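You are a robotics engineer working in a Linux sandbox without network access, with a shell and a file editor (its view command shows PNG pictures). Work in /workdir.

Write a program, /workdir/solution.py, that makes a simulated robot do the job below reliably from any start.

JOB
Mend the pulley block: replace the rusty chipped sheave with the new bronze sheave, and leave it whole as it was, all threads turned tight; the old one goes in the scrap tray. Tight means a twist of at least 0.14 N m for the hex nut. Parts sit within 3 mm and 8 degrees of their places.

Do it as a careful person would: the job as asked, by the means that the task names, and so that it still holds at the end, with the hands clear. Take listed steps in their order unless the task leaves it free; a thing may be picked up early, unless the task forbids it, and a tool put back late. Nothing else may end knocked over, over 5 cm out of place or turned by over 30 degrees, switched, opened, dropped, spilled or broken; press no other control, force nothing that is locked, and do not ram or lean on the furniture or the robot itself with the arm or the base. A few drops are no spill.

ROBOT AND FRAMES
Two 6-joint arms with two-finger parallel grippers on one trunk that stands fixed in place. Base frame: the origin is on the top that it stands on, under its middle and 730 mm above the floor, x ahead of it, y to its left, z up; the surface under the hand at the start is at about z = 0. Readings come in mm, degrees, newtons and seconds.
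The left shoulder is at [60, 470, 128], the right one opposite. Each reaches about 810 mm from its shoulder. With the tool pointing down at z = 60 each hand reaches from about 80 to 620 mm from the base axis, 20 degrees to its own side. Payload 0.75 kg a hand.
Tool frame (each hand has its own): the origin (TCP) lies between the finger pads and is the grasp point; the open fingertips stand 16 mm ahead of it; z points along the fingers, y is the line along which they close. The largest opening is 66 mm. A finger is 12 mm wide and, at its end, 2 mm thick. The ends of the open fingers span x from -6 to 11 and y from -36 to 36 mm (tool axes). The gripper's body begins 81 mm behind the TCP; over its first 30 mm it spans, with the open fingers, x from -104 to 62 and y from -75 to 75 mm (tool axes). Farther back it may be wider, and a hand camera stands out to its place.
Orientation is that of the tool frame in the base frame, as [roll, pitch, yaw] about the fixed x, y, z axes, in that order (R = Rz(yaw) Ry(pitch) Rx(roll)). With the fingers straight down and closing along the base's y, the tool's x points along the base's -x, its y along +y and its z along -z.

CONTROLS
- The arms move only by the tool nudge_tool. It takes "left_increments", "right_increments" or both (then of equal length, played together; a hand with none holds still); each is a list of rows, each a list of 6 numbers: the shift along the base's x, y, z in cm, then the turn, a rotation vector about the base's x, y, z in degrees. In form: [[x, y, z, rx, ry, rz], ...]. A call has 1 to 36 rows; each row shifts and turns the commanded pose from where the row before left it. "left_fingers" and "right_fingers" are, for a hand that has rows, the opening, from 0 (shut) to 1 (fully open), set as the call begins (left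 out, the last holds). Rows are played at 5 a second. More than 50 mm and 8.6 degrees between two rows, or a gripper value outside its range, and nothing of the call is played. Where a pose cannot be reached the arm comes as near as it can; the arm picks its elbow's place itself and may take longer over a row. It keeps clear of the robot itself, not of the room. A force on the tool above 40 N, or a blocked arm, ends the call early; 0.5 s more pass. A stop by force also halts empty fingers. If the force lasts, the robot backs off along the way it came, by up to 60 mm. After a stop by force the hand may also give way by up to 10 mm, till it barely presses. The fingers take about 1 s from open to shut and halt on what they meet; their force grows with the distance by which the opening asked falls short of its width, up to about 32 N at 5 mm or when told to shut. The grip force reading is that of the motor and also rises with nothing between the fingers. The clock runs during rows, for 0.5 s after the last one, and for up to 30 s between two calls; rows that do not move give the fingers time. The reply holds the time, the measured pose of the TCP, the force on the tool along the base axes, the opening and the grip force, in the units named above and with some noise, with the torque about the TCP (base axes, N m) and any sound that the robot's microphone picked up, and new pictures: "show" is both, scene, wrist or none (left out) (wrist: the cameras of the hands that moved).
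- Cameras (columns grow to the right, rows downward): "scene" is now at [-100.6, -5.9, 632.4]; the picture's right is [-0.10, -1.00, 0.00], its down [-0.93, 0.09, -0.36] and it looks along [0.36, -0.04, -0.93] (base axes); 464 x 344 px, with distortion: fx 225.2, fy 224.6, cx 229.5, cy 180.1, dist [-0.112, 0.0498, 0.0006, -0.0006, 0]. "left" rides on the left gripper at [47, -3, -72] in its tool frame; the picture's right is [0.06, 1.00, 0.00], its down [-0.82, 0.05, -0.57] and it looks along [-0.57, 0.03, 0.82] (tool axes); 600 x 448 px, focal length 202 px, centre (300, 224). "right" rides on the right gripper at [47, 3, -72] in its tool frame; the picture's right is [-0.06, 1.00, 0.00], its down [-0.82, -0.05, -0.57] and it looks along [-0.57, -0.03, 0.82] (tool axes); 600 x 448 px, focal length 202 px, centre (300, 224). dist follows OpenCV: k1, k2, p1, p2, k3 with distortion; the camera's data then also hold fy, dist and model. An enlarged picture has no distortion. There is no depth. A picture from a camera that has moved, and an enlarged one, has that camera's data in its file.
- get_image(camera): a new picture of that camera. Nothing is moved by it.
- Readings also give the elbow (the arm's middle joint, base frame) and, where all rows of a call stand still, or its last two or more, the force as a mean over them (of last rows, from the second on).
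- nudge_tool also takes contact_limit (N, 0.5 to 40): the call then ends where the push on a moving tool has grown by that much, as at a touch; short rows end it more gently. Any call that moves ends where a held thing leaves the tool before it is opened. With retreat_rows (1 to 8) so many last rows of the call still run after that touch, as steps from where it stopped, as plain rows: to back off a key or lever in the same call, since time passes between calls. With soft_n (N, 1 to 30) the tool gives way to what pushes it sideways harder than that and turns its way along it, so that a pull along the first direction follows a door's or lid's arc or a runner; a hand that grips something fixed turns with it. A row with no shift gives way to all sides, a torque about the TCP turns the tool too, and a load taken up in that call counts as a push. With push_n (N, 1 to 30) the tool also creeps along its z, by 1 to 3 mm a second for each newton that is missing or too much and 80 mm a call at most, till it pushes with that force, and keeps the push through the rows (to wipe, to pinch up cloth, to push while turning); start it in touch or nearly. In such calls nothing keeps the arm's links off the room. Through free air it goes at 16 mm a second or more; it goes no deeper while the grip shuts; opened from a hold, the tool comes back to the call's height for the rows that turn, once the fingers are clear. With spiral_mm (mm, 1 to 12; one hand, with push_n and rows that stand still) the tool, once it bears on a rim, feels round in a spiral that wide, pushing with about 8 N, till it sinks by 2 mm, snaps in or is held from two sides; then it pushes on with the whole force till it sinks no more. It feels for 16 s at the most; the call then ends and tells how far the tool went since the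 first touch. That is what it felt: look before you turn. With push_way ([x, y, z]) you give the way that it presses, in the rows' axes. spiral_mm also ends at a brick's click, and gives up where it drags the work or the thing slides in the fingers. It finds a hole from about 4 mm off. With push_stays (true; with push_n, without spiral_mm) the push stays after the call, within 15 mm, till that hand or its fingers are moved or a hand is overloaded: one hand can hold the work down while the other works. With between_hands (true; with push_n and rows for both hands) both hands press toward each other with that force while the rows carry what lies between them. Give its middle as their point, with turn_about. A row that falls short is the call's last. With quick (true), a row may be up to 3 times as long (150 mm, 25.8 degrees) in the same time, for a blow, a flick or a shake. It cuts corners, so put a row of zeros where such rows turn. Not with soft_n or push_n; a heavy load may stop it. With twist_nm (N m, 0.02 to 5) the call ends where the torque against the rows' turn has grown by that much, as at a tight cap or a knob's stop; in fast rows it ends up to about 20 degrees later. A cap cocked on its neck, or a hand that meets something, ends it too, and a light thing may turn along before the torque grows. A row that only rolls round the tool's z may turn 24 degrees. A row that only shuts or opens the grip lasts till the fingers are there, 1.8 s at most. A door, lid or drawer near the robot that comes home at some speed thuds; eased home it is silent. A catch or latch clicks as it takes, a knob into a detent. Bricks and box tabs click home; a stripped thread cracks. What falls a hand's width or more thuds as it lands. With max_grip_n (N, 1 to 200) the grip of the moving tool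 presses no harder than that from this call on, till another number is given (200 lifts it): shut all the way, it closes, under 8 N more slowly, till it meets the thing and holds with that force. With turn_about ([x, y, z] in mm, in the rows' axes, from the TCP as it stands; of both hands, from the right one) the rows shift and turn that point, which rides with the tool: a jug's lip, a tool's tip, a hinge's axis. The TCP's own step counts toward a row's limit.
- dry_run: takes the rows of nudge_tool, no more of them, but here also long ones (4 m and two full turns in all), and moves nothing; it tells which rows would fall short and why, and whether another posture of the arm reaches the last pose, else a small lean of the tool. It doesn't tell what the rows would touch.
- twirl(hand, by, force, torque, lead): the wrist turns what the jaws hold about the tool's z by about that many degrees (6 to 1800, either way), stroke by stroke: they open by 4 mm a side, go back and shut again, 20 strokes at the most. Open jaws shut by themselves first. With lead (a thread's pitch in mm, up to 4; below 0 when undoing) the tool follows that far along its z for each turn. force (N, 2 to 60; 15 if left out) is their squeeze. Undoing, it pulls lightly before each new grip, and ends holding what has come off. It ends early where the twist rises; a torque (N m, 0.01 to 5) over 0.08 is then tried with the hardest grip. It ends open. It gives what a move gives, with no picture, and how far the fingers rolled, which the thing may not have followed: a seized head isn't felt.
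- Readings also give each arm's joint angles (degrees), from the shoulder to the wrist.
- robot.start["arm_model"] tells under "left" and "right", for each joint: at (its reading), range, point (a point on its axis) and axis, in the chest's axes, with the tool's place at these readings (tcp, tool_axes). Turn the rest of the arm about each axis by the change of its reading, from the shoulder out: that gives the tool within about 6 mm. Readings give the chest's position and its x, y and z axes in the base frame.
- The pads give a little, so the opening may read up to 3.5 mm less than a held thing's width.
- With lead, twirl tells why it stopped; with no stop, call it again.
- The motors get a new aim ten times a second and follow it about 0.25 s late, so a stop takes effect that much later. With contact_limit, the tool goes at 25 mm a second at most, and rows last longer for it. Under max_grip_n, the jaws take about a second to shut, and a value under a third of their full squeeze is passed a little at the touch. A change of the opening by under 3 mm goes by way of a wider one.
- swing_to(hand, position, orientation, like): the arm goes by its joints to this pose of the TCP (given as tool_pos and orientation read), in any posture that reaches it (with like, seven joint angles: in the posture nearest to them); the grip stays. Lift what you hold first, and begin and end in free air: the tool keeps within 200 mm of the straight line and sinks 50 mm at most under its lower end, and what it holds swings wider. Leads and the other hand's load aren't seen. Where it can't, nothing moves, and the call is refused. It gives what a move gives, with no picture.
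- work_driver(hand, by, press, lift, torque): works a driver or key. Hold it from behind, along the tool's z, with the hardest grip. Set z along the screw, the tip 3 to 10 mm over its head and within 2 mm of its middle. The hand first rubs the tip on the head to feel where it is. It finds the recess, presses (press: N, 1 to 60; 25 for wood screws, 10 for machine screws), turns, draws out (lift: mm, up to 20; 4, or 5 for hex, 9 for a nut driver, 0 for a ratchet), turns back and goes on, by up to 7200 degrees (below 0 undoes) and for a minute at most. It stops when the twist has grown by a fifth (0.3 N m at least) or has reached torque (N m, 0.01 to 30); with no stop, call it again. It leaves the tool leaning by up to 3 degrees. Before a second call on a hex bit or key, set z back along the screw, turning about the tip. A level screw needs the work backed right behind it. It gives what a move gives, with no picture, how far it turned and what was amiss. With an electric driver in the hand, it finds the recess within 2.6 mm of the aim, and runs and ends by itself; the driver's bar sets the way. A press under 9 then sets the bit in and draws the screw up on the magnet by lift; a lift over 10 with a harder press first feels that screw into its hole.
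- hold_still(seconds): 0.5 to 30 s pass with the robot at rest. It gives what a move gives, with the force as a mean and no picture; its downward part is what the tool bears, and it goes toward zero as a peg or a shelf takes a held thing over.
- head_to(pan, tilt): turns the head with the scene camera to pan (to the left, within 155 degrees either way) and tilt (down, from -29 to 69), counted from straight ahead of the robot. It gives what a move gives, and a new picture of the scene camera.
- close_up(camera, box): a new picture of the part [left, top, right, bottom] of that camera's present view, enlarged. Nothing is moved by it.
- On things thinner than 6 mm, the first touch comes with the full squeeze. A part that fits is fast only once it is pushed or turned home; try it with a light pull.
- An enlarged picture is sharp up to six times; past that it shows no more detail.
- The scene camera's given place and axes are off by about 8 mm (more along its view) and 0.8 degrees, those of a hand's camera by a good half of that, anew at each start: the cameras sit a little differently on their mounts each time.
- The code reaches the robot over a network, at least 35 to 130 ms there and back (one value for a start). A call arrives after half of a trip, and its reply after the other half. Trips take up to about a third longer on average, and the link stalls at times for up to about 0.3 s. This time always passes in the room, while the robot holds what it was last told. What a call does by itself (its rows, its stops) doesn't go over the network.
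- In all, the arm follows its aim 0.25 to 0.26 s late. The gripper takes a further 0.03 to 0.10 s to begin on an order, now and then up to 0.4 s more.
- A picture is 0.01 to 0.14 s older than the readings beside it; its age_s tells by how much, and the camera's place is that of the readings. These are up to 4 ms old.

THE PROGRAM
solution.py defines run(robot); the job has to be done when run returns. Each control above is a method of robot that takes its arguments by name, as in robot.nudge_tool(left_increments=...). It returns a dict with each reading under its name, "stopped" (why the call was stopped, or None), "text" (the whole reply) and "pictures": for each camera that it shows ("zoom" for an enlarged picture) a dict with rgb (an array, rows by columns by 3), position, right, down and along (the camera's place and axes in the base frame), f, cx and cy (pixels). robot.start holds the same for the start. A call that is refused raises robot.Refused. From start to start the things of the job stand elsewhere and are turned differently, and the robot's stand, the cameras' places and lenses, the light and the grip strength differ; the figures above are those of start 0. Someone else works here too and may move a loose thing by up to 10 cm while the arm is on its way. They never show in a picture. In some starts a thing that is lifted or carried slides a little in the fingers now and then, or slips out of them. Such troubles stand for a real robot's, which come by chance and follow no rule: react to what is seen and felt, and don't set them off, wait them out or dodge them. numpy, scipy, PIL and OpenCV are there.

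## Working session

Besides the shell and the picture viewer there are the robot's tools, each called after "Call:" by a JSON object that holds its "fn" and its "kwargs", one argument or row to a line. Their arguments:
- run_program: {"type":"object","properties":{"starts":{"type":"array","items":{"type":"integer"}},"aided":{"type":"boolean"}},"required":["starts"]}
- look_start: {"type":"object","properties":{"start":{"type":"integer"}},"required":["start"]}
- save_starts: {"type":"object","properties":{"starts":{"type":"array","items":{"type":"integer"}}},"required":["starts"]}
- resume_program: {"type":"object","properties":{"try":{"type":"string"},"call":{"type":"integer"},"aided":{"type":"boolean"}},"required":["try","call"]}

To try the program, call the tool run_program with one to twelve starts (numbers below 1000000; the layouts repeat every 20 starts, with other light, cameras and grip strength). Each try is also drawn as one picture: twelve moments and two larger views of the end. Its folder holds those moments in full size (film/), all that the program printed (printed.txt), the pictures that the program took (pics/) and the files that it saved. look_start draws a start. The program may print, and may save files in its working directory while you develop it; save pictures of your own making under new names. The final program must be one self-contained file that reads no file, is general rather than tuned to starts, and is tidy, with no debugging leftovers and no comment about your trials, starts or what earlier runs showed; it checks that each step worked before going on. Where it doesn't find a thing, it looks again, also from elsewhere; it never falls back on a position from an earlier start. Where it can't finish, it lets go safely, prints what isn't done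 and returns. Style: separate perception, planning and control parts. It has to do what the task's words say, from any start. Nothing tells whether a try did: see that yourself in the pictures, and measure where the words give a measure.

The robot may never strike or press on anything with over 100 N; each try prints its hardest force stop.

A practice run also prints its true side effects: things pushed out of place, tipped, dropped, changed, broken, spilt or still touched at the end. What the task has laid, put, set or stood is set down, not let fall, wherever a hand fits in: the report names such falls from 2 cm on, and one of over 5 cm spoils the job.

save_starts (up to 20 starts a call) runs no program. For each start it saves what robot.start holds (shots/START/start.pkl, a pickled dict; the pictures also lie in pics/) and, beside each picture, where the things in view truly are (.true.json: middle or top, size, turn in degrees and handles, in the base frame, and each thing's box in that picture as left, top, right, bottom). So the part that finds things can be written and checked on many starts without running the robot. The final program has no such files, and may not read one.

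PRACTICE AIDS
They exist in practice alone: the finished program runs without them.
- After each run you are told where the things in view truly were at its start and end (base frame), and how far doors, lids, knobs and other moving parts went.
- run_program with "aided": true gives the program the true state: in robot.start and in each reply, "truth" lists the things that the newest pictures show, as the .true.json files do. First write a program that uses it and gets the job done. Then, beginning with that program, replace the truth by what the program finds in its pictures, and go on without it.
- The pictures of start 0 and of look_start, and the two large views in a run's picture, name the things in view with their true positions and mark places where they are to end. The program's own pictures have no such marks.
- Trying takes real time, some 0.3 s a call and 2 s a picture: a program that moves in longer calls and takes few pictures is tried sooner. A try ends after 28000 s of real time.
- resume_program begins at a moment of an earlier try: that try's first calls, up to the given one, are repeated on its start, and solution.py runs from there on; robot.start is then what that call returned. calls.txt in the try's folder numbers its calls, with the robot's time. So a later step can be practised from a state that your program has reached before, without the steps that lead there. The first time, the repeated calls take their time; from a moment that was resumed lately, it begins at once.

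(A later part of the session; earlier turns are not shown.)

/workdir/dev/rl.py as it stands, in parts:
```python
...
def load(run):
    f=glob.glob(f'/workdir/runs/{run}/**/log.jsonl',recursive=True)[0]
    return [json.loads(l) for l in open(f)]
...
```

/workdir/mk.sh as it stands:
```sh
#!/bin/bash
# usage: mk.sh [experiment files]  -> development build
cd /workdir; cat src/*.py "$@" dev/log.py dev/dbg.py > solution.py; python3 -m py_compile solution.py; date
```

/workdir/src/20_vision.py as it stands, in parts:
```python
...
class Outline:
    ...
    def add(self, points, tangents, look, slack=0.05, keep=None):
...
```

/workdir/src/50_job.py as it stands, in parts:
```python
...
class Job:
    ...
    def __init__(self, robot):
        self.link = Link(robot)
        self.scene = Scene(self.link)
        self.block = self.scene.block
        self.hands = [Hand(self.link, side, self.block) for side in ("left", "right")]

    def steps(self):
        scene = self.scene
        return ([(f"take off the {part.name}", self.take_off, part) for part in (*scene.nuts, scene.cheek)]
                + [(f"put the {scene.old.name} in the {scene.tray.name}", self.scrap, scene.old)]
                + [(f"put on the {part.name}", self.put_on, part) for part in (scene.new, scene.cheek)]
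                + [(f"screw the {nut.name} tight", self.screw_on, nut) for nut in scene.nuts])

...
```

```bash
cd /workdir && cat src/22_shapes.py; cat dev/log.py dev/dbg.py dev/lib.py dev/ed.py dev/calls.py; python3 -c "import pyflakes" 
```

```text
# ---- The parts' outlines as seen from an eye. Each part has its origin in the middle of its underside. ----

CHEEK_CORNERS = np.array([(66, -13), (66, 13), (30, 29), (-30, 29), (-66, 13), (-66, -13), (-30, -29), (30, -29)])
STRAP_CORNERS = rectangle(61.75, 11.9)
TRAY_CORNERS = rectangle(54.5, 59.5)
NUT_CORNERS = polygon(13.1 / np.sqrt(3), 6)
SHEAVE_SEAT, SHEAVE_HEIGHT, SHEAVE_RADIUS = 7.0, 20.0, 28.0
CHEEK_SEAT, CHEEK_HEIGHT = 28.5, 12.0
NUT_SEAT, NUT_HEIGHT = 40.5, 6.5
STUD_X, STUD_TOP, PIN_TOP = 46.0, 50.8, 39.9
TRAY_FLOOR, TRAY_RIM = 4.0, 21.5
FINGERTIP = 16.0


def sides(corners, eye):
    """Each side of a convex polygon, and how far the eye stands out beyond it."""
    for a, b in zip(corners, np.roll(corners, -1, axis=0)):
        outward = np.array([b[1] - a[1], a[0] - b[0]]) / np.linalg.norm(b - a)
        yield a, b, (eye[:2] - a) @ outward


def seen_past(eye, posts):
    """A test for points that no round upright post (x, radius, bottom, top) hides from the eye."""
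    def seen(points):
        clear = np.ones(len(points), bool)
        for x, radius, bottom, top in posts:
            for z in np.linspace(bottom, top, 7):
                ray = points + (eye - points) * ((z - points[:, 2]) / (eye[2] - points[:, 2]))[:, None]
                clear &= (z < points[:, 2] + 1.5) | (np.hypot(ray[:, 0] - x, ray[:, 1]) > radius + 1)
        return clear
    return seen


def add_cheek(outline, eye, seat, foot):
    """The cheek's edges; on the eye's side, the red ends at the height foot."""
    for a, b, beyond in sides(CHEEK_CORNERS, eye):
        if beyond >= 0:
            outline.line((*a, foot), (*b, foot), RED, slack=0.1 + foot * beyond / eye[2])
        elif a[0] != b[0] or -beyond < 0.35 * (eye[2] - seat):
            outline.line((*a, seat + 4.1), (*b, seat + 4.1), RED)
    for a, b, beyond in sides(STRAP_CORNERS, eye):
        against_red = a[0] != b[0] or -beyond < 0.35 * (eye[2] - seat)
        outline.line((*a, seat + 11.5), (*b, seat + 11.5), -RED if against_red else ANY,
                     slack=0.05 if beyond < 0 else 0.3)


def add_tips(outline):
    outline.circle((0, 0, PIN_TOP), 4.93, ANY)
    for end in (-1, 1):
        outline.circle((end * STUD_X, 0, STUD_TOP), 3.15, ANY, count=12, slack=0.1)


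def closed_block_outline(eye):
    outline = Outline()
    add_cheek(outline, eye, CHEEK_SEAT, 2.5)
    add_tips(outline)
    return outline


def open_block_outline(eye, with_sheave=False):
    outline = Outline()
    posts = [(0, 6, SHEAVE_SEAT, PIN_TOP)] + [(0, SHEAVE_RADIUS, SHEAVE_SEAT, 26)] * with_sheave
    for end in (-1, 1):
        posts += [(end * STUD_X, 11, SHEAVE_SEAT, CHEEK_SEAT), (end * STUD_X, 4, CHEEK_SEAT, STUD_TOP)]
        posts += [(end * x, 8, 12, 22) for x in (60, 72)]  # the hook's shank, at either end
    seen = seen_past(eye, posts)
    for a, b, beyond in sides(CHEEK_CORNERS, eye):
        z, slack = (6.2, 0.05) if beyond < 0 else (2.5, 0.1 + 2.5 * beyond / eye[2])
        outline.line((*a, z), (*b, z), RED, slack=slack, keep=seen)
    for end in (-1, 1):
        outline.circle((end * STUD_X, 0, CHEEK_SEAT - 0.2), 11, ANY, count=30, keep=seen)
    if with_sheave:
        outline.circle((0, 0, SHEAVE_SEAT + 18.8), SHEAVE_RADIUS, ANY, count=60, slack=0.25, keep=seen)
    add_tips(outline)
    return outline


def block_with_sheave_outline(eye):
    return open_block_outline(eye, with_sheave=True)


def nearest_stud_outline(eye):
    outline = Outline()
    for radius, z in (3.0, STUD_TOP), (4.0, STUD_TOP - 1):
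        outline.circle((np.sign(eye[0]) * STUD_X, 0, z), radius, ANY, count=32, slack=0.08)
    return outline


def cheek_outline(eye):
    outline = Outline()
    add_cheek(outline, eye, 0.0, 1.0)
    for x, radius in (-STUD_X, 4.8), (0, 6.85), (STUD_X, 4.8):
        outline.circle((x, 0, CHEEK_HEIGHT), radius, ANY)
    return outline


def sheave_outline(eye):
    outline = Outline()

    def facing(points):
        return points[:, :2] @ eye[:2] > SHEAVE_RADIUS ** 2

    outline.circle((0, 0, 19.0), SHEAVE_RADIUS, ANY, count=90, keep=lambda points: ~facing(points))
    outline.circle((0, 0, 2.2), SHEAVE_RADIUS, ANY, count=90, keep=facing, slack=0.2)
    outline.circle((0, 0, SHEAVE_HEIGHT), 6.4, ANY, count=36)
    return outline


def nut_outline(eye):
    outline = Outline()
    for a, b, beyond in sides(NUT_CORNERS, eye):
        outline.line((*a, NUT_HEIGHT), (*b, NUT_HEIGHT), ANY, step=0.7, trim=0.8)
        if beyond > 0.1 * eye[2]:
            outline.line((*a, 0), (*b, 0), ANY, step=1.4, trim=0.8, slack=0.15)
    return outline


def loose_nut_outline(eye):
    outline = nut_outline(eye)
    outline.circle((0, 0, NUT_HEIGHT), 4.3, ANY, count=30)
    return outline


def tray_outline(eye):
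    outline = Outline()
    for a, b, beyond in sides(TRAY_CORNERS, eye):
        z, slack = (TRAY_RIM, 0.8) if beyond < 0 else (4.0, 1.0)
        outline.line((*a, z), (*b, z), GREY, trim=12, slack=slack)
    return outline


def finger_corners(opening, side, outer=26.0, inner=40.0):
    """A finger's silhouette in the tool's frame: down its outer edge, across its tip, up its inner edge."""
    y = opening / 2 - 0.13
    back, near, far = np.array([(8.3, y + 2.0, FINGERTIP), (8.3, y, FINGERTIP), (-1.5, y, FINGERTIP)])
    corners = [back + outer * np.array([0.204, 0.433, -1]), back, near, far, far + inner * np.array([-0.36, 0.101, -1])]
    return np.array(corners) * (1, side, 1)


def fingers_outline(opening):
    outline = Outline()
    for side in (1, -1):
        corners = finger_corners(opening, side)
        for first in (0, 2, 3):
            outline.line(*corners[first:first + 2][::side], DARK, step=0.7 if first == 2 else 1.2, slack=0.0)
    return outline

class Logged:
    """development only: writes every call and reply to log.jsonl"""
    def __init__(self, robot):
        import json
        self._r=robot; self.start=robot.start; self.Refused=robot.Refused; self._n=0; self._p=0
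        self._f=open('log.jsonl','w'); self._w('start',{},robot.start)
    def _w(self,name,kw,r):
        import json
        d={k:v for k,v in r.items() if k!='pictures'}
        pics=list((r.get('pictures') or {}).keys())
        if pics and name!='start': self._p+=1
        self._f.write(json.dumps(dict(n=self._n,call=name,kw=kw,pic=self._p if pics else None,pics=pics,r=d),default=lambda o:o.tolist())+'\n'); self._f.flush()
    def note(self,**kw):
        import json
        self._f.write(json.dumps(dict(n=self._n,call='note',kw=kw,pic=None,pics=[],r={}),default=lambda o:o.tolist())+'\n'); self._f.flush()
    def __getattr__(self,name):
        fn=getattr(self._r,name)
        def call(**kw):
            self._n+=1
            r=fn(**kw); self._w(name,kw,r); return r
        return call

# ---------- development only ----------
import time as _time
_T0=_time.process_time()
_fit_init=Fit.__init__
_N=[0]; _ROBOT=[None]
def _dbg_fit(self,view,shape,place,prior,start,spans):
    _fit_init(self,view,shape,place,prior,start,spans)
    im=view.rgb[:,:,::-1].astype(np.uint8).copy()
    px=self.outline.in_view(view,self.relative)[0]; sh=view.shows(px)
    for q,m,s in zip(px,self.met,sh):
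        if abs(q).max()<5000: cv2.circle(im,(int(q[0]*16),int(q[1]*16)),14,(0,255,0) if m else (255,0,255) if s else (255,128,0),-1,cv2.LINE_AA,4)
    n=_ROBOT[0]._n if _ROBOT[0] else 0
    cv2.putText(im,f"{self.matches} {self.share:.2f}",(3,40),0,0.7,(0,255,255),2)
    _N[0]+=1; cv2.imwrite(f"fit_{n:03d}_{_N[0]:03d}.jpg",im,[1,90])
    print(f"   [{n}] fit {getattr(shape,'__name__','?')} n={self.matches} share={self.share:.2f}")
Fit.__init__=_dbg_fit
_move=Arm.move
def _dbg_move(self,target,*a,**k):
    ok=_move(self,target,*a,**k); d=difference(self.tool,target)
    print(f"   [{_ROBOT[0]._n}] {self.side[0]} move to {np.round(target[:3,3],1)} err {np.round(d[:3],1)} {np.round(d[3:]/DEG,1)} F {self.reading('wrist_force')} w {self.opening}",'' if ok else 'STOP')
    return ok
Arm.move=_dbg_move
_trim=Arm.trim
def _dbg_trim(self,target,*a,**k):
    q=self.angles; ok=_trim(self,target,*a,**k); d=difference(self.tool,target)
    print(f"   [{_ROBOT[0]._n}] {self.side[0]} trim err {np.round(d[:3],1)} {np.round(d[3:]/DEG,1)} dq {np.round((self.angles-q)/DEG,1)} sag {np.round(self.extra_sag/DEG,1)}")
    return ok
Arm.trim=_dbg_trim
_call=Link.call
def _dbg_call(self,control,**k):
    r=_call(self,control,**k)
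    extra=[l for l in r['text'].split('\n') if not l.startswith(('left_','right_','clock','chest','head pan')) and 'joints allow' not in l and 'of its own' not in l]
    if extra and extra!=['taken']: print(f"   [{_ROBOT[0]._n}] {control} t={r.get('clock')}:",' | '.join(extra).replace('; the commanded pose is now the measured one',''))
    return r
Link.call=_dbg_call
_look=Hand.look
def _dbg_look(self,thing,*a,**k):
    p=thing.pose; _look(self,thing,*a,**k); d=difference(thing.pose,p)
    print(f"   [{_ROBOT[0]._n}] look {thing.name} at {np.round(thing.pose[:2,3],1)} {heading(thing.pose)/DEG:.1f} moved {np.round(d[:2],1)} {d[5]/DEG:.1f} tool z {self.arm.tool[2,3]:.1f} tilt {tilt(self.arm.tool)/DEG:.1f}")
Hand.look=_dbg_look
_cg=Hand.check_grip
def _dbg_cg(self):
    g=self.grip; _cg(self); d=difference(self.grip,g)
    print(f"   [{_ROBOT[0]._n}] grip {self.held.name} {np.round(self.grip[:3,3],1)} lean {np.round(self.grip[:2,2]/DEG,1)} changed {np.round(d[:3],1)} {np.round(d[3:]/DEG,1)}")
Hand.check_grip=_dbg_cg
_sv=Scene.survey
def _dbg_sv(self,things):
    r=_sv(self,things)
    print(f"   [{_ROBOT[0]._n}] survey",[(t.name,None if t.pose is None else (*np.round(t.pose[:2,3]).tolist(),round(heading(t.pose)/DEG))) for t in things],'missing',[t.name for t in r])
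    return r
Scene.survey=_dbg_sv
_fs=free_spot
def free_spot(scene,part,*a):
    p=_fs(scene,part,*a); im=cv2.applyColorMap(np.clip(scene.table.room*3,0,255).astype(np.uint8),cv2.COLORMAP_VIRIDIS)
    c=((apply(p,np.c_[part.corners,np.zeros(len(part.corners))])[:,:2]-TableMap.CORNER)/2).astype(np.int32)[:,::-1].copy()
    cv2.polylines(im,[c],True,(0,0,255),2); cv2.imwrite(f"spot_{_ROBOT[0]._n:03d}.jpg",im[::-1,::-1]); return p
_mn=Hand.measure_nut
def _dbg_mn(self,nut):
    _mn(self,nut); print(f"   [{_ROBOT[0]._n}] nut turn {wrap(heading(nut.seat),60*DEG)/DEG:.1f}")
Hand.measure_nut=_dbg_mn
_run=run
def run(robot):
    np.set_printoptions(precision=2,suppress=True,linewidth=200)
    _ROBOT[0]=Logged(robot)
    import sys,io,contextlib,traceback
    with open('out.txt','w') as f, contextlib.redirect_stdout(f):
        try: _run(_ROBOT[0])
        except Exception: traceback.print_exc(file=f)
        print('cpu',round(_time.process_time()-_T0,1))
    print(''.join(l for l in open('out.txt') if l.startswith(('While','Not done','The pulley','Trace')) or 'Error' in l)[-400:])
import sys,glob,pickle; sys.path.insert(0,'/workdir/dev'); sys.path.insert(0,'/workdir')
exec(''.join(open(f).read() for f in sorted(glob.glob('/workdir/src/*.py'))))
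from mont import mont
from rl import load,pic
def draw(view,fit,txt=''):
    im=view.rgb[:,:,::-1].astype(np.uint8).copy()
    px=fit.outline.in_view(view,fit.relative)[0]; sh=view.shows(px)
    for q,m,s in zip(px,fit.met,sh):
        if abs(q).max()<5000: cv2.circle(im,(int(q[0]*16),int(q[1]*16)),18,(0,255,0) if m else (255,0,255) if s else (255,128,0),-1,cv2.LINE_AA,4)
    cv2.putText(im,f"{fit.matches} {fit.share:.2f} {txt}",(3,30),0,0.7,(0,255,255),2); return im
def view_of(f):
    v=View(f['pic']); v.hidden=f['hidden']; return v
np.set_printoptions(precision=2,suppress=True,linewidth=200)
def sub(f,a,b,n=1):
    f='/workdir/'+f; s=open(f).read(); assert s.count(a)>=1,(f,a); open(f,'w').write(s.replace(a,b) if n==0 else s.replace(a,b,n))
def cut(f,a,b,new):
    f='/workdir/'+f; s=open(f).read(); i=s.index(a); j=s.index(b,i+1) if b else len(s); open(f,'w').write(s[:i]+new+s[j:])
import sys; sys.path.insert(0,'/workdir/dev')
from rl import *
run,a,b=sys.argv[1],int(sys.argv[2]),int(sys.argv[3]); side=sys.argv[4] if len(sys.argv)>4 else 'right'
for e in load(run):
    r=e['r']
    if a<=e['n']<=b and 'clock' in r:
        kw=e['kw']; rows=kw.get(side+'_increments')
        print(e['n'],e['call'][:5],np.round(np.sum(rows,0),1) if rows else '',{k:round(v,2) for k,v in kw.items() if isinstance(v,(int,float))},r['clock'],r[side+'_tool_pos'],'j6',r[side+'_joint angles'][6],'w',r[side+'_gripper_width'],r[side+'_grip_force'],'F',r[side+'_wrist_force'],'M',r[side+'_wrist_torque'])Traceback (most recent call last):
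  File "<string>", line 1, in <module>
    import pyflakes
ModuleNotFoundError: No module named 'pyflakes'
```

```bash
cd /workdir && sed -i 's/Hand(self.link, side, self.block)/Hand(self.link, side, self.scene)/' src/50_job.py && cat > dev/lint.py <<'EOF'
import ast,glob,builtins,sys,pickle,symtable
src=''.join(open(f).read() for f in sorted(glob.glob('/workdir/src/*.py')))
g={}; exec(src,g); tree=ast.parse(src)
def walk(t):
    for s in t.get_symbols():
        if s.is_global() and s.is_referenced() and s.get_name() not in g and not hasattr(builtins,s.get_name()): print('undefined',t.get_name(),s.get_name())
        if t.get_type()=='function' and s.is_local() and not s.is_referenced() and not s.is_parameter() and not s.get_name().startswith(('_','.')) and not any(s.get_name() in c.get_identifiers() for c in t.get_children()): print('unused local',t.get_name(),s.get_name())
    for c in t.get_children(): walk(c)
walk(symtable.symtable(src,'s','exec'))
defined=set(); used=set(); names=set()
for n in ast.walk(tree):
    if isinstance(n,(ast.FunctionDef,ast.ClassDef)): defined.add(n.name)
    if isinstance(n,ast.Attribute): (defined if isinstance(n.ctx,ast.Store) else used).add(n.attr)
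    if isinstance(n,ast.Name) and isinstance(n.ctx,ast.Load): names.add(n.id)
    if isinstance(n,(ast.ClassDef,ast.Module)):
        for b in n.body:
            if isinstance(b,ast.Assign):
                for t in ast.walk(b):
                    if isinstance(t,ast.Name) and isinstance(t.ctx,ast.Store): defined.add(t.id)
import numpy as np,cv2
from scipy.spatial.transform import Rotation
lib=set(dir(np))|set(dir(np.zeros(1)))|set(dir(cv2))|set(dir(np.linalg))|set(dir(Rotation))|set(dir([]))|set(dir({}))|set(dir(''))|set(dir(set()))
print('unknown attrs',sorted(used-defined-lib)); print('never used',sorted(defined-used-names-{'__init__'}))
print('long lines',[(i+1,len(l)) for i,l in enumerate(src.split('\n')) if len(l)>120].__len__())
class R:
    start=pickle.load(open('/workdir/shots/0/start.pkl','rb')); Refused=ValueError
j=g['Job'](R); print('constructed',[s[0] for s in j.steps()])
EOF
python3 dev/lint.py && ./mk.sh
```

```text
unused local roll_range angles
unknown attrs ['Refused']
never used []
long lines 12
constructed ['take off the first nut', 'take off the second nut', 'take off the upper cheek', 'put the rusty sheave in the scrap tray', 'put on the bronze sheave', 'put on the upper cheek', 'screw the first nut tight', 'screw the second nut tight']
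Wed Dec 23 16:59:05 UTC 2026
```

Call:
{"fn": "run_program", "kwargs": {
  "starts": [0,1,2,3,4,5,6,7,8,10,11,12],
  "aided": true
}}

```text
start 0: the program ran to its end; ended at 821 s after 541 calls; force stops 0; side effects: none; picture: runs/014_start0/film.png
truly, at the start (base frame, mm): hook block middle [125.0, 39.0, 26.0], turned -77.0 degrees; new bronze sheave middle [305.0, -16.0, 10.0], turned -66.0 degrees; upper cheek middle [112.0, 84.0, 35.0], turned -77.0 degrees; scrap top [190.0, -181.0, 4.0], turned -59.0 degrees; pulley block leaflet middle [552.0, 92.0, 133.0], turned -89.0 degrees; scrap tray middle [190.0, -181.0, 13.0], turned -59.0 degrees; spanner middle [336.0, 217.0, 4.0], turned -6.0 degrees
truly, at the end (base frame, mm): hook block middle [127.0, 41.0, 26.0], turned -78.0 degrees; new bronze sheave middle [115.0, 85.0, 17.0], turned -66.0 degrees; upper cheek middle [116.0, 85.0, 35.0], turned -78.0 degrees; hex nut middle [106.0, 131.0, 44.0], turned 87.0 degrees; rusty chipped sheave middle [189.0, -184.0, 14.0], turned -100.0 degrees; scrap top [190.0, -181.0, 4.0], turned -59.0 degrees; spanner middle [336.0, 217.0, 4.0], turned -6.0 degrees; scrap tray middle [190.0, -181.0, 13.0], turned -59.0 degrees; hank of rope middle [620.0, 480.0, 44.0], turned -78.0 degrees; pulley block leaflet middle [552.0, 92.0, 133.0], turned -89.0 degrees
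While trying to put on the bronze sheave: the bronze sheave sticks above its seat.
The pulley block is mended.

start 1: the program ran to its end; ended at 712 s after 440 calls; force stops 0; side effects: none; picture: runs/014_start1/film.png
truly, at the start (base frame, mm): hook block middle [324.0, -54.0, 26.0], turned -117.0 degrees; new bronze sheave middle [199.0, 251.0, 10.0], turned 140.0 degrees; upper cheek middle [344.0, -11.0, 35.0], turned -117.0 degrees; hex nut middle [365.0, 29.0, 44.0], turned -117.0 degrees; hex nut middle [323.0, -52.0, 44.0], turned -117.0 degrees; rusty chipped sheave middle [344.0, -12.0, 17.0], turned -117.0 degrees; scrap top [115.0, -251.0, 4.0], turned -52.0 degrees; spanner middle [300.0, 147.0, 4.0], turned 0.0 degrees; scrap tray middle [115.0, -251.0, 13.0], turned -52.0 degrees; pulley block leaflet middle [610.0, -55.0, 133.0], turned -98.0 degrees
truly, at the end (base frame, mm): hook block middle [325.0, -54.0, 26.0], turned -117.0 degrees; new bronze sheave middle [344.0, -12.0, 17.0], turned 74.0 degrees; upper cheek middle [344.0, -12.0, 35.0], turned -117.0 degrees; hex nut middle [365.0, 29.0, 44.0], turned -13.0 degrees; hex nut middle [323.0, -53.0, 44.0], turned 105.0 degrees; rusty chipped sheave middle [114.0, -254.0, 14.0], turned -101.0 degrees; scrap top [115.0, -251.0, 4.0], turned -52.0 degrees; scrap tray middle [115.0, -251.0, 13.0], turned -52.0 degrees; spanner middle [300.0, 147.0, 4.0], turned 0.0 degrees; hank of rope middle [670.0, 380.0, 44.0], turned -78.0 degrees
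The pulley block is mended.

start 2: the program ran to its end; ended at 815 s after 498 calls; force stops 0; side effects: none; picture: runs/014_start2/film.png
truly, at the start (base frame, mm): hook block middle [328.0, -68.0, 26.0], turned -128.0 degrees; new bronze sheave middle [106.0, 302.0, 10.0], turned -116.0 degrees; upper cheek middle [355.0, -30.0, 35.0], turned -128.0 degrees; hex nut middle [383.0, 7.0, 44.0], turned -128.0 degrees; hex nut middle [326.0, -66.0, 44.0], turned -128.0 degrees; rusty chipped sheave middle [355.0, -30.0, 17.0], turned -128.0 degrees; scrap top [211.0, -272.0, 4.0], turned -104.0 degrees; spanner middle [261.0, 132.0, 4.0], turned 35.0 degrees; scrap tray middle [211.0, -272.0, 13.0], turned -104.0 degrees; pulley block leaflet middle [611.0, -107.0, 133.0], turned -108.0 degrees
truly, at the end (base frame, mm): hook block middle [324.0, -73.0, 26.0], turned -126.0 degrees; upper cheek middle [350.0, -35.0, 35.0], turned -126.0 degrees; hex nut middle [377.0, 2.0, 44.0], turned 127.0 degrees; hex nut middle [322.0, -72.0, 44.0], turned 98.0 degrees; rusty chipped sheave middle [207.0, -274.0, 14.0], turned -147.0 degrees; scrap top [211.0, -272.0, 4.0], turned -104.0 degrees; scrap tray middle [211.0, -272.0, 13.0], turned -104.0 degrees; spanner middle [261.0, 132.0, 4.0], turned 35.0 degrees; hank of rope middle [670.0, 380.0, 44.0], turned -78.0 degrees; pulley block leaflet middle [611.0, -107.0, 133.0], turned -108.0 degrees
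The pulley block is mended.

start 3: the program ran to its end; ended at 714 s after 451 calls; force stops 0; side effects: none; picture: runs/014_start3/film.png
truly, at the start (base frame, mm): hook block middle [218.0, -81.0, 26.0], turned -92.0 degrees; new bronze sheave middle [270.0, 229.0, 10.0], turned -125.0 degrees; upper cheek middle [218.0, -35.0, 35.0], turned -92.0 degrees; hex nut middle [220.0, 11.0, 44.0], turned -92.0 degrees; hex nut middle [216.0, -81.0, 44.0], turned -92.0 degrees; rusty chipped sheave middle [218.0, -35.0, 17.0], turned -92.0 degrees; scrap top [355.0, -228.0, 4.0], turned -82.0 degrees; spanner middle [340.0, 72.0, 4.0], turned 5.0 degrees; scrap tray middle [355.0, -228.0, 13.0], turned -82.0 degrees; pulley block leaflet middle [576.0, -107.0, 133.0], turned -81.0 degrees
truly, at the end (base frame, mm): hook block middle [218.0, -80.0, 26.0], turned -91.0 degrees; new bronze sheave middle [216.0, -34.0, 17.0], turned -168.0 degrees; upper cheek middle [217.0, -33.0, 35.0], turned -91.0 degrees; hex nut middle [216.0, -79.0, 44.0], turned 130.0 degrees; rusty chipped sheave middle [353.0, -232.0, 14.0], turned -128.0 degrees; scrap top [355.0, -228.0, 4.0], turned -82.0 degrees; scrap tray middle [355.0, -228.0, 13.0], turned -82.0 degrees; spanner middle [340.0, 72.0, 4.0], turned 5.0 degrees; pulley block leaflet middle [576.0, -107.0, 133.0], turned -81.0 degrees; hank of rope middle [670.0, 380.0, 44.0], turned -78.0 degrees
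The pulley block is mended.

start 4: the program ran to its end; ended at 748 s after 484 calls; force stops 0; side effects: none; picture: runs/014_start4/film.png
truly, at the start (base frame, mm): hook block middle [223.0, -68.0, 26.0], turned -54.0 degrees; new bronze sheave middle [196.0, 257.0, 10.0], turned -131.0 degrees; upper cheek middle [195.0, -31.0, 35.0], turned -54.0 degrees; hex nut middle [222.0, -68.0, 44.0], turned -54.0 degrees; scrap top [194.0, -282.0, 4.0], turned -74.0 degrees; pulley block leaflet middle [489.0, 10.0, 133.0], turned -92.0 degrees; spanner middle [262.0, 127.0, 4.0], turned 7.0 degrees; scrap tray middle [194.0, -282.0, 13.0], turned -74.0 degrees
truly, at the end (base frame, mm): hook block middle [223.0, -65.0, 26.0], turned -61.0 degrees; new bronze sheave middle [199.0, -26.0, 17.0], turned -129.0 degrees; upper cheek middle [199.0, -24.0, 35.0], turned -61.0 degrees; hex nut middle [176.0, 15.0, 44.0], turned -139.0 degrees; rusty chipped sheave middle [189.0, -284.0, 14.0], turned -114.0 degrees; scrap top [194.0, -282.0, 4.0], turned -74.0 degrees; scrap tray middle [194.0, -282.0, 13.0], turned -74.0 degrees; spanner middle [262.0, 127.0, 4.0], turned 7.0 degrees; hank of rope middle [670.0, 380.0, 44.0], turned -78.0 degrees; pulley block leaflet middle [489.0, 10.0, 133.0], turned -92.0 degrees
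While trying to put the rusty sheave in the scrap tray: the scrap tray is not where it was.
The pulley block is mended.

start 5: the program ran to its end; ended at 668 s after 438 calls; force stops 0; side effects: none; picture: runs/014_start5/film.png
truly, at the start (base frame, mm): hook block middle [173.0, 77.0, 26.0], turned -87.0 degrees; new bronze sheave middle [320.0, 94.0, 10.0], turned 106.0 degrees; upper cheek middle [169.0, 123.0, 35.0], turned -87.0 degrees; rusty chipped sheave middle [169.0, 123.0, 17.0], turned -87.0 degrees; scrap top [339.0, -123.0, 4.0], turned -124.0 degrees; scrap tray middle [339.0, -123.0, 13.0], turned -124.0 degrees; spanner middle [315.0, 274.0, 4.0], turned -4.0 degrees; pulley block leaflet middle [671.0, 131.0, 133.0], turned -98.0 degrees
truly, at the end (base frame, mm): hook block middle [172.0, 75.0, 26.0], turned -88.0 degrees; new bronze sheave middle [169.0, 121.0, 17.0], turned 65.0 degrees; upper cheek middle [168.0, 121.0, 35.0], turned -88.0 degrees; hex nut middle [167.0, 167.0, 44.0], turned 107.0 degrees; rusty chipped sheave middle [344.0, -127.0, 14.0], turned -101.0 degrees; scrap top [339.0, -123.0, 4.0], turned -124.0 degrees; spanner middle [315.0, 274.0, 4.0], turned -4.0 degrees; scrap tray middle [339.0, -123.0, 13.0], turned -124.0 degrees
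While trying to take off the upper cheek: the left arm was stopped on its way.
The pulley block is mended.

start 6: the program ran to its end; ended at 662 s after 432 calls; force stops 0; side effects: none; picture: runs/014_start6/film.png
truly, at the start (base frame, mm): hook block middle [253.0, 7.0, 26.0], turned -148.0 degrees; new bronze sheave middle [186.0, 282.0, 10.0], turned -28.0 degrees; upper cheek middle [292.0, 33.0, 35.0], turned -148.0 degrees; hex nut middle [331.0, 58.0, 44.0], turned -148.0 degrees; hex nut middle [253.0, 9.0, 44.0], turned -148.0 degrees; rusty chipped sheave middle [292.0, 33.0, 17.0], turned -148.0 degrees; scrap top [289.0, -268.0, 4.0], turned -105.0 degrees; spanner middle [257.0, 145.0, 4.0], turned 10.0 degrees; scrap tray middle [289.0, -268.0, 13.0], turned -105.0 degrees; pulley block leaflet middle [608.0, -13.0, 133.0], turned -99.0 degrees
truly, at the end (base frame, mm): hook block middle [250.0, 16.0, 26.0], turned -154.0 degrees; new bronze sheave middle [291.0, 38.0, 17.0], turned 56.0 degrees; upper cheek middle [292.0, 38.0, 35.0], turned -154.0 degrees; hex nut middle [333.0, 58.0, 44.0], turned 68.0 degrees; hex nut middle [250.0, 18.0, 44.0], turned 69.0 degrees; rusty chipped sheave middle [286.0, -271.0, 14.0], turned -148.0 degrees; scrap top [289.0, -268.0, 4.0], turned -105.0 degrees; scrap tray middle [289.0, -268.0, 13.0], turned -105.0 degrees; spanner middle [257.0, 145.0, 4.0], turned 10.0 degrees
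While trying to take off the second nut: the second nut does not come off.
The pulley block is mended.

start 7: the program ran to its end; ended at 723 s after 462 calls; force stops 0; side effects: none; picture: runs/014_start7/film.png
truly, at the start (base frame, mm): hook block middle [383.0, 5.0, 26.0], turned -57.0 degrees; new bronze sheave middle [244.0, 367.0, 10.0], turned 128.0 degrees; upper cheek middle [356.0, 43.0, 35.0], turned -57.0 degrees; hex nut middle [331.0, 82.0, 44.0], turned -57.0 degrees; hex nut middle [381.0, 4.0, 44.0], turned -57.0 degrees; rusty chipped sheave middle [356.0, 43.0, 17.0], turned -57.0 degrees; scrap top [239.0, -224.0, 4.0], turned -98.0 degrees; spanner middle [303.0, 234.0, 4.0], turned 38.0 degrees; scrap tray middle [239.0, -224.0, 13.0], turned -98.0 degrees; pulley block leaflet middle [650.0, 102.0, 133.0], turned -86.0 degrees
truly, at the end (base frame, mm): hook block middle [379.0, 8.0, 26.0], turned -58.0 degrees; new bronze sheave middle [353.0, 46.0, 17.0], turned 99.0 degrees; upper cheek middle [353.0, 46.0, 34.0], turned -58.0 degrees; hex nut middle [328.0, 85.0, 44.0], turned 40.0 degrees; hex nut middle [377.0, 8.0, 44.0], turned 46.0 degrees; rusty chipped sheave middle [235.0, -225.0, 14.0], turned -118.0 degrees; scrap top [239.0, -224.0, 4.0], turned -98.0 degrees; spanner middle [303.0, 234.0, 4.0], turned 38.0 degrees; scrap tray middle [239.0, -224.0, 13.0], turned -98.0 degrees
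The pulley block is mended.

start 8: the program ran to its end; ended at 833 s after 541 calls; force stops 0; side effects: none; picture: runs/014_start8/film.png
truly, at the start (base frame, mm): hook block middle [406.0, -119.0, 26.0], turned -99.0 degrees; new bronze sheave middle [301.0, 128.0, 10.0], turned -165.0 degrees; upper cheek middle [411.0, -73.0, 35.0], turned -99.0 degrees; hex nut middle [418.0, -27.0, 44.0], turned -99.0 degrees; hex nut middle [404.0, -118.0, 44.0], turned -99.0 degrees; rusty chipped sheave middle [411.0, -73.0, 17.0], turned -99.0 degrees; scrap top [184.0, -128.0, 4.0], turned -84.0 degrees; spanner middle [221.0, 39.0, 4.0], turned -5.0 degrees; scrap tray middle [184.0, -128.0, 13.0], turned -84.0 degrees; pulley block leaflet middle [631.0, -243.0, 133.0], turned -76.0 degrees
truly, at the end (base frame, mm): hook block middle [405.0, -116.0, 26.0], turned -100.0 degrees; new bronze sheave middle [411.0, -70.0, 17.0], turned -140.0 degrees; upper cheek middle [411.0, -70.0, 35.0], turned -99.0 degrees; hex nut middle [419.0, -25.0, 44.0], turned -148.0 degrees; hex nut middle [403.0, -116.0, 44.0], turned -176.0 degrees; rusty chipped sheave middle [185.0, -131.0, 14.0], turned -41.0 degrees; scrap top [184.0, -128.0, 4.0], turned -84.0 degrees; scrap tray middle [184.0, -128.0, 13.0], turned -84.0 degrees; pulley block leaflet middle [631.0, -243.0, 133.0], turned -76.0 degrees; spanner middle [221.0, 39.0, 4.0], turned -5.0 degrees
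While trying to take off the first nut: the fingers did not shut on the first nut.
While trying to put on the bronze sheave: the bronze sheave sticks above its seat.
The pulley block is mended.

start 10: the program ran to its end; ended at 830 s after 646 calls; force stops 0; side effects: none; picture: runs/014_start10/film.png
truly, at the start (base frame, mm): hook block middle [207.0, 92.0, 26.0], turned -92.0 degrees; new bronze sheave middle [316.0, 58.0, 10.0], turned -137.0 degrees; upper cheek middle [207.0, 138.0, 35.0], turned -92.0 degrees; hex nut middle [208.0, 184.0, 44.0], turned -92.0 degrees; hex nut middle [205.0, 92.0, 44.0], turned -92.0 degrees; scrap top [156.0, -143.0, 4.0], turned -78.0 degrees; spanner middle [356.0, 254.0, 4.0], turned -23.0 degrees; scrap tray middle [156.0, -143.0, 13.0], turned -78.0 degrees; hank of rope middle [670.0, 530.0, 44.0], turned -78.0 degrees; pulley block leaflet middle [616.0, 107.0, 133.0], turned -94.0 degrees
truly, at the end (base frame, mm): hook block middle [206.0, 89.0, 26.0], turned -104.0 degrees; new bronze sheave middle [216.0, 134.0, 17.0], turned 177.0 degrees; upper cheek middle [216.0, 134.0, 35.0], turned -104.0 degrees; hex nut middle [119.0, 180.0, 3.0], turned -35.0 degrees; hex nut middle [205.0, 90.0, 44.0], turned -61.0 degrees; rusty chipped sheave middle [156.0, -147.0, 14.0], turned -60.0 degrees; scrap top [156.0, -143.0, 4.0], turned -78.0 degrees; spanner middle [356.0, 254.0, 4.0], turned -23.0 degrees; scrap tray middle [156.0, -143.0, 13.0], turned -78.0 degrees; hank of rope middle [670.0, 530.0, 44.0], turned -78.0 degrees; pulley block leaflet middle [616.0, 107.0, 133.0], turned -94.0 degrees
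solution.py:623: RuntimeWarning: overflow encountered in multiply
  return cv2.distanceTransform(1 - mask, cv2.DIST_L2, 5) * self.CELL
d in the fingers.
While trying to screw the first nut tight: the first nut is not where it was.
While trying to screw the first nut tight: the first nut is not where it was.
While trying to screw the first nut tight: the first nut is not where it was.
While trying to screw the first nut tight: the first nut does not come down tight.
Not done: screw the first nut tight; screw the second nut tight.

start 11: the program ran to its end; ended at 714 s after 446 calls; force stops 0; side effects: none; picture: runs/014_start11/film.png
truly, at the start (base frame, mm): hook block middle [311.0, -17.0, 26.0], turned -40.0 degrees; new bronze sheave middle [109.0, 208.0, 10.0], turned 139.0 degrees; upper cheek middle [274.0, 12.0, 35.0], turned -40.0 degrees; hex nut middle [239.0, 41.0, 44.0], turned -40.0 degrees; hex nut middle [309.0, -18.0, 44.0], turned -40.0 degrees; rusty chipped sheave middle [274.0, 12.0, 17.0], turned -40.0 degrees; scrap top [240.0, -238.0, 4.0], turned -117.0 degrees; spanner middle [330.0, 195.0, 4.0], turned 29.0 degrees; scrap tray middle [240.0, -238.0, 13.0], turned -117.0 degrees; pulley block leaflet middle [645.0, -64.0, 133.0], turned -98.0 degrees
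truly, at the end (base frame, mm): hook block middle [311.0, -16.0, 26.0], turned -40.0 degrees; upper cheek middle [274.0, 12.0, 35.0], turned -40.0 degrees; hex nut middle [239.0, 42.0, 44.0], turned -177.0 degrees; hex nut middle [309.0, -18.0, 44.0], turned 63.0 degrees; rusty chipped sheave middle [238.0, -240.0, 14.0], turned -69.0 degrees; scrap top [240.0, -238.0, 4.0], turned -117.0 degrees; scrap tray middle [240.0, -238.0, 13.0], turned -117.0 degrees; spanner middle [330.0, 195.0, 4.0], turned 29.0 degrees; hank of rope middle [670.0, 430.0, 44.0], turned -78.0 degrees
The pulley block is mended.

start 12: the program ran to its end; ended at 771 s after 470 calls; force stops 0; side effects: none; picture: runs/014_start12/film.png
truly, at the start (base frame, mm): hook block middle [183.0, -25.0, 26.0], turned -59.0 degrees; new bronze sheave middle [283.0, 248.0, 10.0], turned 114.0 degrees; upper cheek middle [157.0, 14.0, 35.0], turned -59.0 degrees; scrap top [228.0, -217.0, 4.0], turned -88.0 degrees; scrap tray middle [228.0, -217.0, 13.0], turned -88.0 degrees; pulley block leaflet middle [535.0, -149.0, 133.0], turned -110.0 degrees; spanner middle [235.0, 160.0, 4.0], turned -1.0 degrees
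truly, at the end (base frame, mm): hook block middle [182.0, -22.0, 26.0], turned -65.0 degrees; new bronze sheave middle [161.0, 19.0, 17.0], turned 105.0 degrees; upper cheek middle [160.0, 21.0, 34.0], turned -65.0 degrees; hex nut middle [141.0, 62.0, 44.0], turned 156.0 degrees; rusty chipped sheave middle [226.0, -218.0, 14.0], turned -77.0 degrees; scrap top [228.0, -217.0, 4.0], turned -88.0 degrees; scrap tray middle [228.0, -217.0, 13.0], turned -88.0 degrees; spanner middle [235.0, 160.0, 4.0], turned -1.0 degrees; pulley block leaflet middle [535.0, -149.0, 133.0], turned -110.0 degrees; hank of rope middle [670.0, 430.0, 44.0], turned -78.0 degrees
While trying to put the rusty sheave in the scrap tray: the scrap tray is not where it was.
The pulley block is mended.
```

```bash
cd /workdir; for s in 0 1 2 3 4 5 6 7 8 10 11 12; do echo "== $s"; grep -E "^(tighten|STEP screw|While)" runs/014_start$s/out.txt | cut -c1-110; done
```

```text
== 0
While trying to put on the bronze sheave: the bronze sheave sticks above its seat.
STEP screw the first nut tight 458.9
tighten -86.6 -87.5 0.2 12.0 [-1.3 10.7 13.6] 58.8
tighten -82.6 -83.7 0.242 12.0 [ 0.  10.6 11.8] 58.7
tighten -78.6 -80.0 0.282 12.0 [-1.4 10.9 12. ] 58.5
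STEP screw the second nut tight 628.0
tighten -20.1 -21.3 0.26 12.0 [ 0.  10.1 13.5] 59.2
tighten -18.1 -19.5 0.26 12.0 [-0.2 10.1 13.9] 59.1
== 1
STEP screw the first nut tight 407.8
tighten -15.5 -16.3 0.2 11.9 [-7.5 10.1 14.5] 60.0
tighten -11.5 -12.4 0.223 11.9 [-10.   13.4  14.7] 60.0
tighten -7.5 -8.7 0.291 11.9 [-8.   8.9 14. ] 59.9
STEP screw the second nut tight 550.7
tighten -24.9 -25.8 0.147 11.9 [ -6.8 -10.6   9.5] 60.2
tighten -20.9 -21.7 0.114 11.9 [-5.4 -7.3 11.7] 60.1
tighten -16.9 -17.9 0.152 11.9 [-4.2 -5.9 12.2] 60.1
tighten -12.9 -14.1 0.164 12.2 [-6.  -7.5 10.4] 60.0
tighten -8.9 -10.0 0.244 12.2 [-4.8 -6.6 10.5] 59.9
tighten -4.9 -6.3 0.295 12.2 [-5.7 -6.5 10.5] 59.7
== 2
STEP screw the first nut tight 469.6
tighten -43.9 -44.5 0.134 12.0 [ 0.1 -0.9 19.3] 59.0
tighten -39.9 -40.7 0.175 12.0 [ 4.  -6.7 20. ] 58.6
tighten -35.9 -37.0 0.232 12.3 [-8.9 12.5 12.4] 58.5
tighten -31.9 -33.1 0.272 12.3 [-9.  12.5 12.7] 58.5
STEP screw the second nut tight 638.5
tighten -22.9 -23.6 0.16 12.0 [ -7.6 -10.2  14.6] 58.7
tighten -18.9 -19.9 0.178 12.0 [ -7.1 -11.6  14.3] 58.5
tighten -14.9 -16.0 0.241 12.0 [ -8.2 -11.2  13.7] 58.4
tighten -10.9 -11.9 0.309 12.3 [ -7.6 -11.5  14.3] 58.3
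== 3
STEP screw the first nut tight 386.1
tighten -33.1 -34.0 0.111 11.9 [-4.3 11.8 13.7] 58.9
tighten -29.1 -30.0 0.2 11.9 [-3.5 12.6 14.5] 58.7
tighten -25.1 -26.1 0.24 12.2 [-4.  13.4 14.5] 58.7
tighten -21.1 -22.6 0.283 12.2 [-1.   1.6 16.1] 58.7
STEP screw the second nut tight 563.0
tighten -40.0 -41.1 0.227 11.9 [-3.5 -7.  14.7] 59.8
tighten -36.0 -37.0 0.241 11.9 [ -4.  -10.5  12.1] 59.7
tighten -32.0 -33.2 0.248 11.9 [-1.  -3.  17.7] 59.7
tighten -28.0 -29.5 0.338 12.2 [-2.5 -5.6 12.3] 59.6
== 4
While trying to put the rusty sheave in the scrap tray: the scrap tray is not where it was.
STEP screw the first nut tight 431.8
tighten -75.2 -76.3 0.242 12.0 [-4.2 -9.  11.7] 59.3
tighten -71.2 -72.3 0.2 12.0 [-4.5 -6.6 13.5] 59.2
tighten -67.2 -68.4 0.29 12.0 [-1.9 -2.8 12.8] 59.4
tighten -65.2 -66.2 0.298 12.2 [-1.3 -1.1 12.6] 59.4
STEP screw the second nut tight 563.2
tighten -33.1 -33.8 0.122 12.0 [-3.2  6.  14.7] 59.1
tighten -29.1 -30.1 0.086 12.0 [-0.2  0.1 16.8] 59.1
tighten -25.1 -26.2 0.205 12.0 [-0.8  0.6 15.9] 59.0
tighten -21.1 -22.2 0.256 12.0 [-0.8 -0.2 16.1] 58.8
tighten -19.1 -20.1 0.257 12.0 [-0.6 -1.1 18.4] 58.8
== 5
While trying to take off the upper cheek: the left arm was stopped on its way.
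STEP screw the first nut tight 408.4
tighten -8.6 -9.8 0.182 12.1 [-1.1  3.2 10.7] 59.7
tighten -4.6 -5.6 0.153 12.1 [-1.7  4.5  9.8] 59.6
tighten -0.6 -1.8 0.203 12.1 [-2.   3.4  8.7] 59.6
tighten 3.4 2.1 0.247 12.1 [-0.8 -3.  10.9] 59.5
tighten 7.4 5.7 0.328 12.1 [ 0.1  1.1 11.5] 59.4
STEP screw the second nut tight 536.5
tighten -28.5 -29.3 0.17 12.1 [-2.6  4.1 11.1] 59.7
tighten -24.5 -25.7 0.26 12.1 [-3.2  6.6 12.1] 59.6
tighten -22.5 -23.7 0.25 12.1 [-2.1  5.2 11.1] 59.5
== 6
While trying to take off the second nut: the second nut does not come off.
STEP screw the first nut tight 384.8
tighten -40.6 -41.4 0.076 12.0 [-0.7  1.4 17.4] 58.9
tighten -36.6 -37.4 0.147 12.0 [-4.7  6.4 13.7] 58.8
tighten -32.6 -33.5 0.144 12.2 [-2.7  4.  14.5] 59.0
tighten -28.6 -30.0 0.3 12.2 [-6.1  9.7 12.8] 58.9
tighten -26.6 -27.9 0.274 12.2 [-6.   8.4 12.9] 58.8
STEP screw the second nut tight 528.7
tighten 74.8 73.8 0.158 12.2 [-5.4  8.4 12.6] 58.6
tighten 78.8 77.6 0.248 12.2 [-3.3  8.2 12.9] 58.6
tighten 82.8 81.2 0.328 12.2 [-4.1  7.3 14.8] 58.5
== 7
STEP screw the first nut tight 441.9
tighten -19.8 -20.4 0.125 12.1 [-0.2 -0.4 14.1] 59.5
tighten -15.8 -16.7 0.153 12.1 [-9.9 13.6 10.1] 59.4
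tighten -11.8 -12.9 0.258 12.1 [-2.1  1.7 12.3] 59.3
tighten -9.8 -11.0 0.229 12.1 [-2.4  4.5 11.5] 59.2
tighten -5.8 -7.0 0.257 12.1 [-2.7  2.7 11.2] 59.1
tighten -3.8 -5.2 0.289 12.1 [ 4.3 -7.1 16.9] 59.0
STEP screw the second nut tight 582.6
tighten -17.5 -18.4 0.16 12.1 [-5.9  8.2 16.1] 58.9
tighten -13.5 -14.4 0.151 12.1 [-6.6  8.8 13.8] 58.6
tighten -9.5 -10.7 0.211 12.1 [-5.9  9.2 13.3] 58.4
tighten -5.5 -6.5 0.241 12.1 [-7.1  9.  13.2] 58.2
tighten -1.5 -2.8 0.238 12.1 [-2.2  2.5 17. ] 58.1
tighten 2.5 1.1 0.378 12.4 [-0.5  0.2 18. ] 58.1
== 8
While trying to take off the first nut: the fingers did not shut on the first nut.
While trying to put on the bronze sheave: the bronze sheave sticks above its seat.
STEP screw the first nut tight 504.1
tighten -22.5 -23.1 0.13 12.0 [ 6.4  9.2 18.5] 60.1
tighten -18.5 -19.4 0.2 12.0 [-6.3 -8.9 11.7] 60.1
tighten -14.5 -15.8 0.2 12.0 [-0.2 -1.9 12.4] 60.1
tighten -10.5 -11.7 0.23 12.2 [ 3.   4.2 15.7] 59.9
tighten -6.5 -8.1 0.3 12.4 [-7.  -9.4 11.1] 59.7
STEP screw the second nut tight 689.8
tighten -57.5 -58.5 0.171 12.0 [-5.7 -7.9 13.5] 58.7
tighten -53.5 -54.5 0.211 12.0 [ -8.3 -10.   14.2] 58.5
tighten -49.5 -50.5 0.191 12.2 [-4.9 -5.9 14.4] 58.2
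tighten -45.5 -46.9 0.301 12.2 [-4.9 -4.9 14.2] 58.1
tighten -43.5 -44.7 0.311 12.4 [-2.9 -4.2 12.5] 58.0
== 10
While trying to take off the first nut: the first nut does not come off.
STEP screw the first nut tight 413.1
While trying to screw the first nut tight: the first nut has shifted in the fingers.
STEP screw the first nut tight 449.4
While trying to screw the first nut tight: the first nut is not where it was.
STEP screw the first nut tight 465.5
While trying to screw the first nut tight: the first nut is not where it was.
STEP screw the first nut tight 474.9
While trying to screw the first nut tight: the first nut is not where it was.
STEP screw the first nut tight 487.8
tighten 2.8 1.8 0.12 12.3 [-2.9  4.9 13.5] 59.4
tighten 6.8 5.8 0.099 12.4 [-4.   7.7 13.1] 59.1
tighten 10.8 9.5 0.17 12.5 [-2.   5.4 11.8] 59.1
tighten 14.8 13.6 0.14 12.6 [-3.3  3.4 12.2] 58.7
tighten 18.8 17.8 0.139 13.1 [-4.1  6.3 10.5] 58.2
tighten 22.3 21.4 0.112 13.3 [-2.4  4.5 12.7] 58.1
tighten 26.3 25.1 0.113 13.6 [-0.7  1.8 12. ] 57.6
tighten 30.3 29.6 0.143 13.9 [-2.5  4.3 13.5] 58.1
tighten 34.3 33.8 0.103 14.0 [ 0.1  1.8 11.9] 57.6
tighten 39.2 39.2 0.0 13.9 [-4.5  7.9 10.9] 58.1
tighten 43.2 42.7 0.001 14.0 [-2.6  2.9 10.5] 57.7
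tighten 73.5 72.7 0.151 12.3 [-3.6  6.6 11.3] 57.5
tighten 78.1 77.1 0.219 12.3 [-1.4  4.4 13. ] 58.0
tighten 82.1 80.8 0.209 12.6 [-2.8  6.9 12.1] 57.6
tighten 86.3 85.1 0.211 12.7 [-3.5  9.1 10.6] 57.8
tighten 90.3 89.0 0.199 13.1 [ 0.   2.1 11.7] 57.5
tighten 94.1 93.4 0.12 13.3 [-2.4  8.9 11.9] 57.1
tighten 98.0 97.1 0.151 13.3 [-3.   7.6 12.8] 57.6
tighten 103.0 102.5 0.082 13.8 [-2.1  6.6 12.6] 57.6
tighten 107.2 106.4 0.141 14.0 [-2.8  5.8 12.6] 58.1
tighten 111.2 110.2 0.101 14.0 [-0.4  3.3 12.2] 57.5
tighten -150.6 -152.2 0.241 12.5 [-2.1  6.4 13.9] 57.3
While trying to screw the first nut tight: the first nut does not come down tight.
== 11
STEP screw the first nut tight 405.5
tighten 81.1 80.1 0.208 12.0 [-3.5 -7.1 12.9] 58.8
tighten 85.1 83.5 0.27 12.0 [-1.9 -3.9 12.7] 58.8
tighten 87.1 85.7 0.238 12.0 [ -5.6 -10.5  12.4] 58.8
STEP screw the second nut tight 567.9
tighten -54.2 -55.1 0.173 12.0 [-2.9 10.1 13.3] 58.5
tighten -50.2 -51.0 0.135 12.0 [-1.1  6.6 12.8] 58.4
tighten -46.2 -47.6 0.246 12.0 [-1.4  7.2 14.4] 58.3
tighten -42.2 -43.4 0.267 12.0 [-1.2  5.8 13.7] 58.2
== 12
While trying to put the rusty sheave in the scrap tray: the scrap tray is not where it was.
STEP screw the first nut tight 440.7
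tighten -63.9 -64.8 0.177 12.2 [-0.1 -4.1 13.1] 58.9
tighten -59.9 -61.2 0.218 12.2 [ 0.3 -3.2 11.4] 58.8
tighten -55.9 -57.1 0.267 12.2 [-0.8 -4.7 13. ] 58.8
tighten -53.9 -55.2 0.271 12.2 [-1.5 -5.  11. ] 58.7
STEP screw the second nut tight 599.9
tighten -34.4 -35.4 0.179 12.0 [-3.9  8.5  8.9] 59.3
tighten -30.4 -31.4 0.231 12.0 [-2.4  5.7 10. ] 59.3
tighten -26.4 -27.6 0.219 12.0 [-2.3  3.9 12.2] 59.3
tighten -22.4 -23.6 0.27 12.0 [-1.7  2.3 11. ] 59.2
tighten -20.4 -21.7 0.3 12.2 [-2.8  4.6  9.5] 59.1
```

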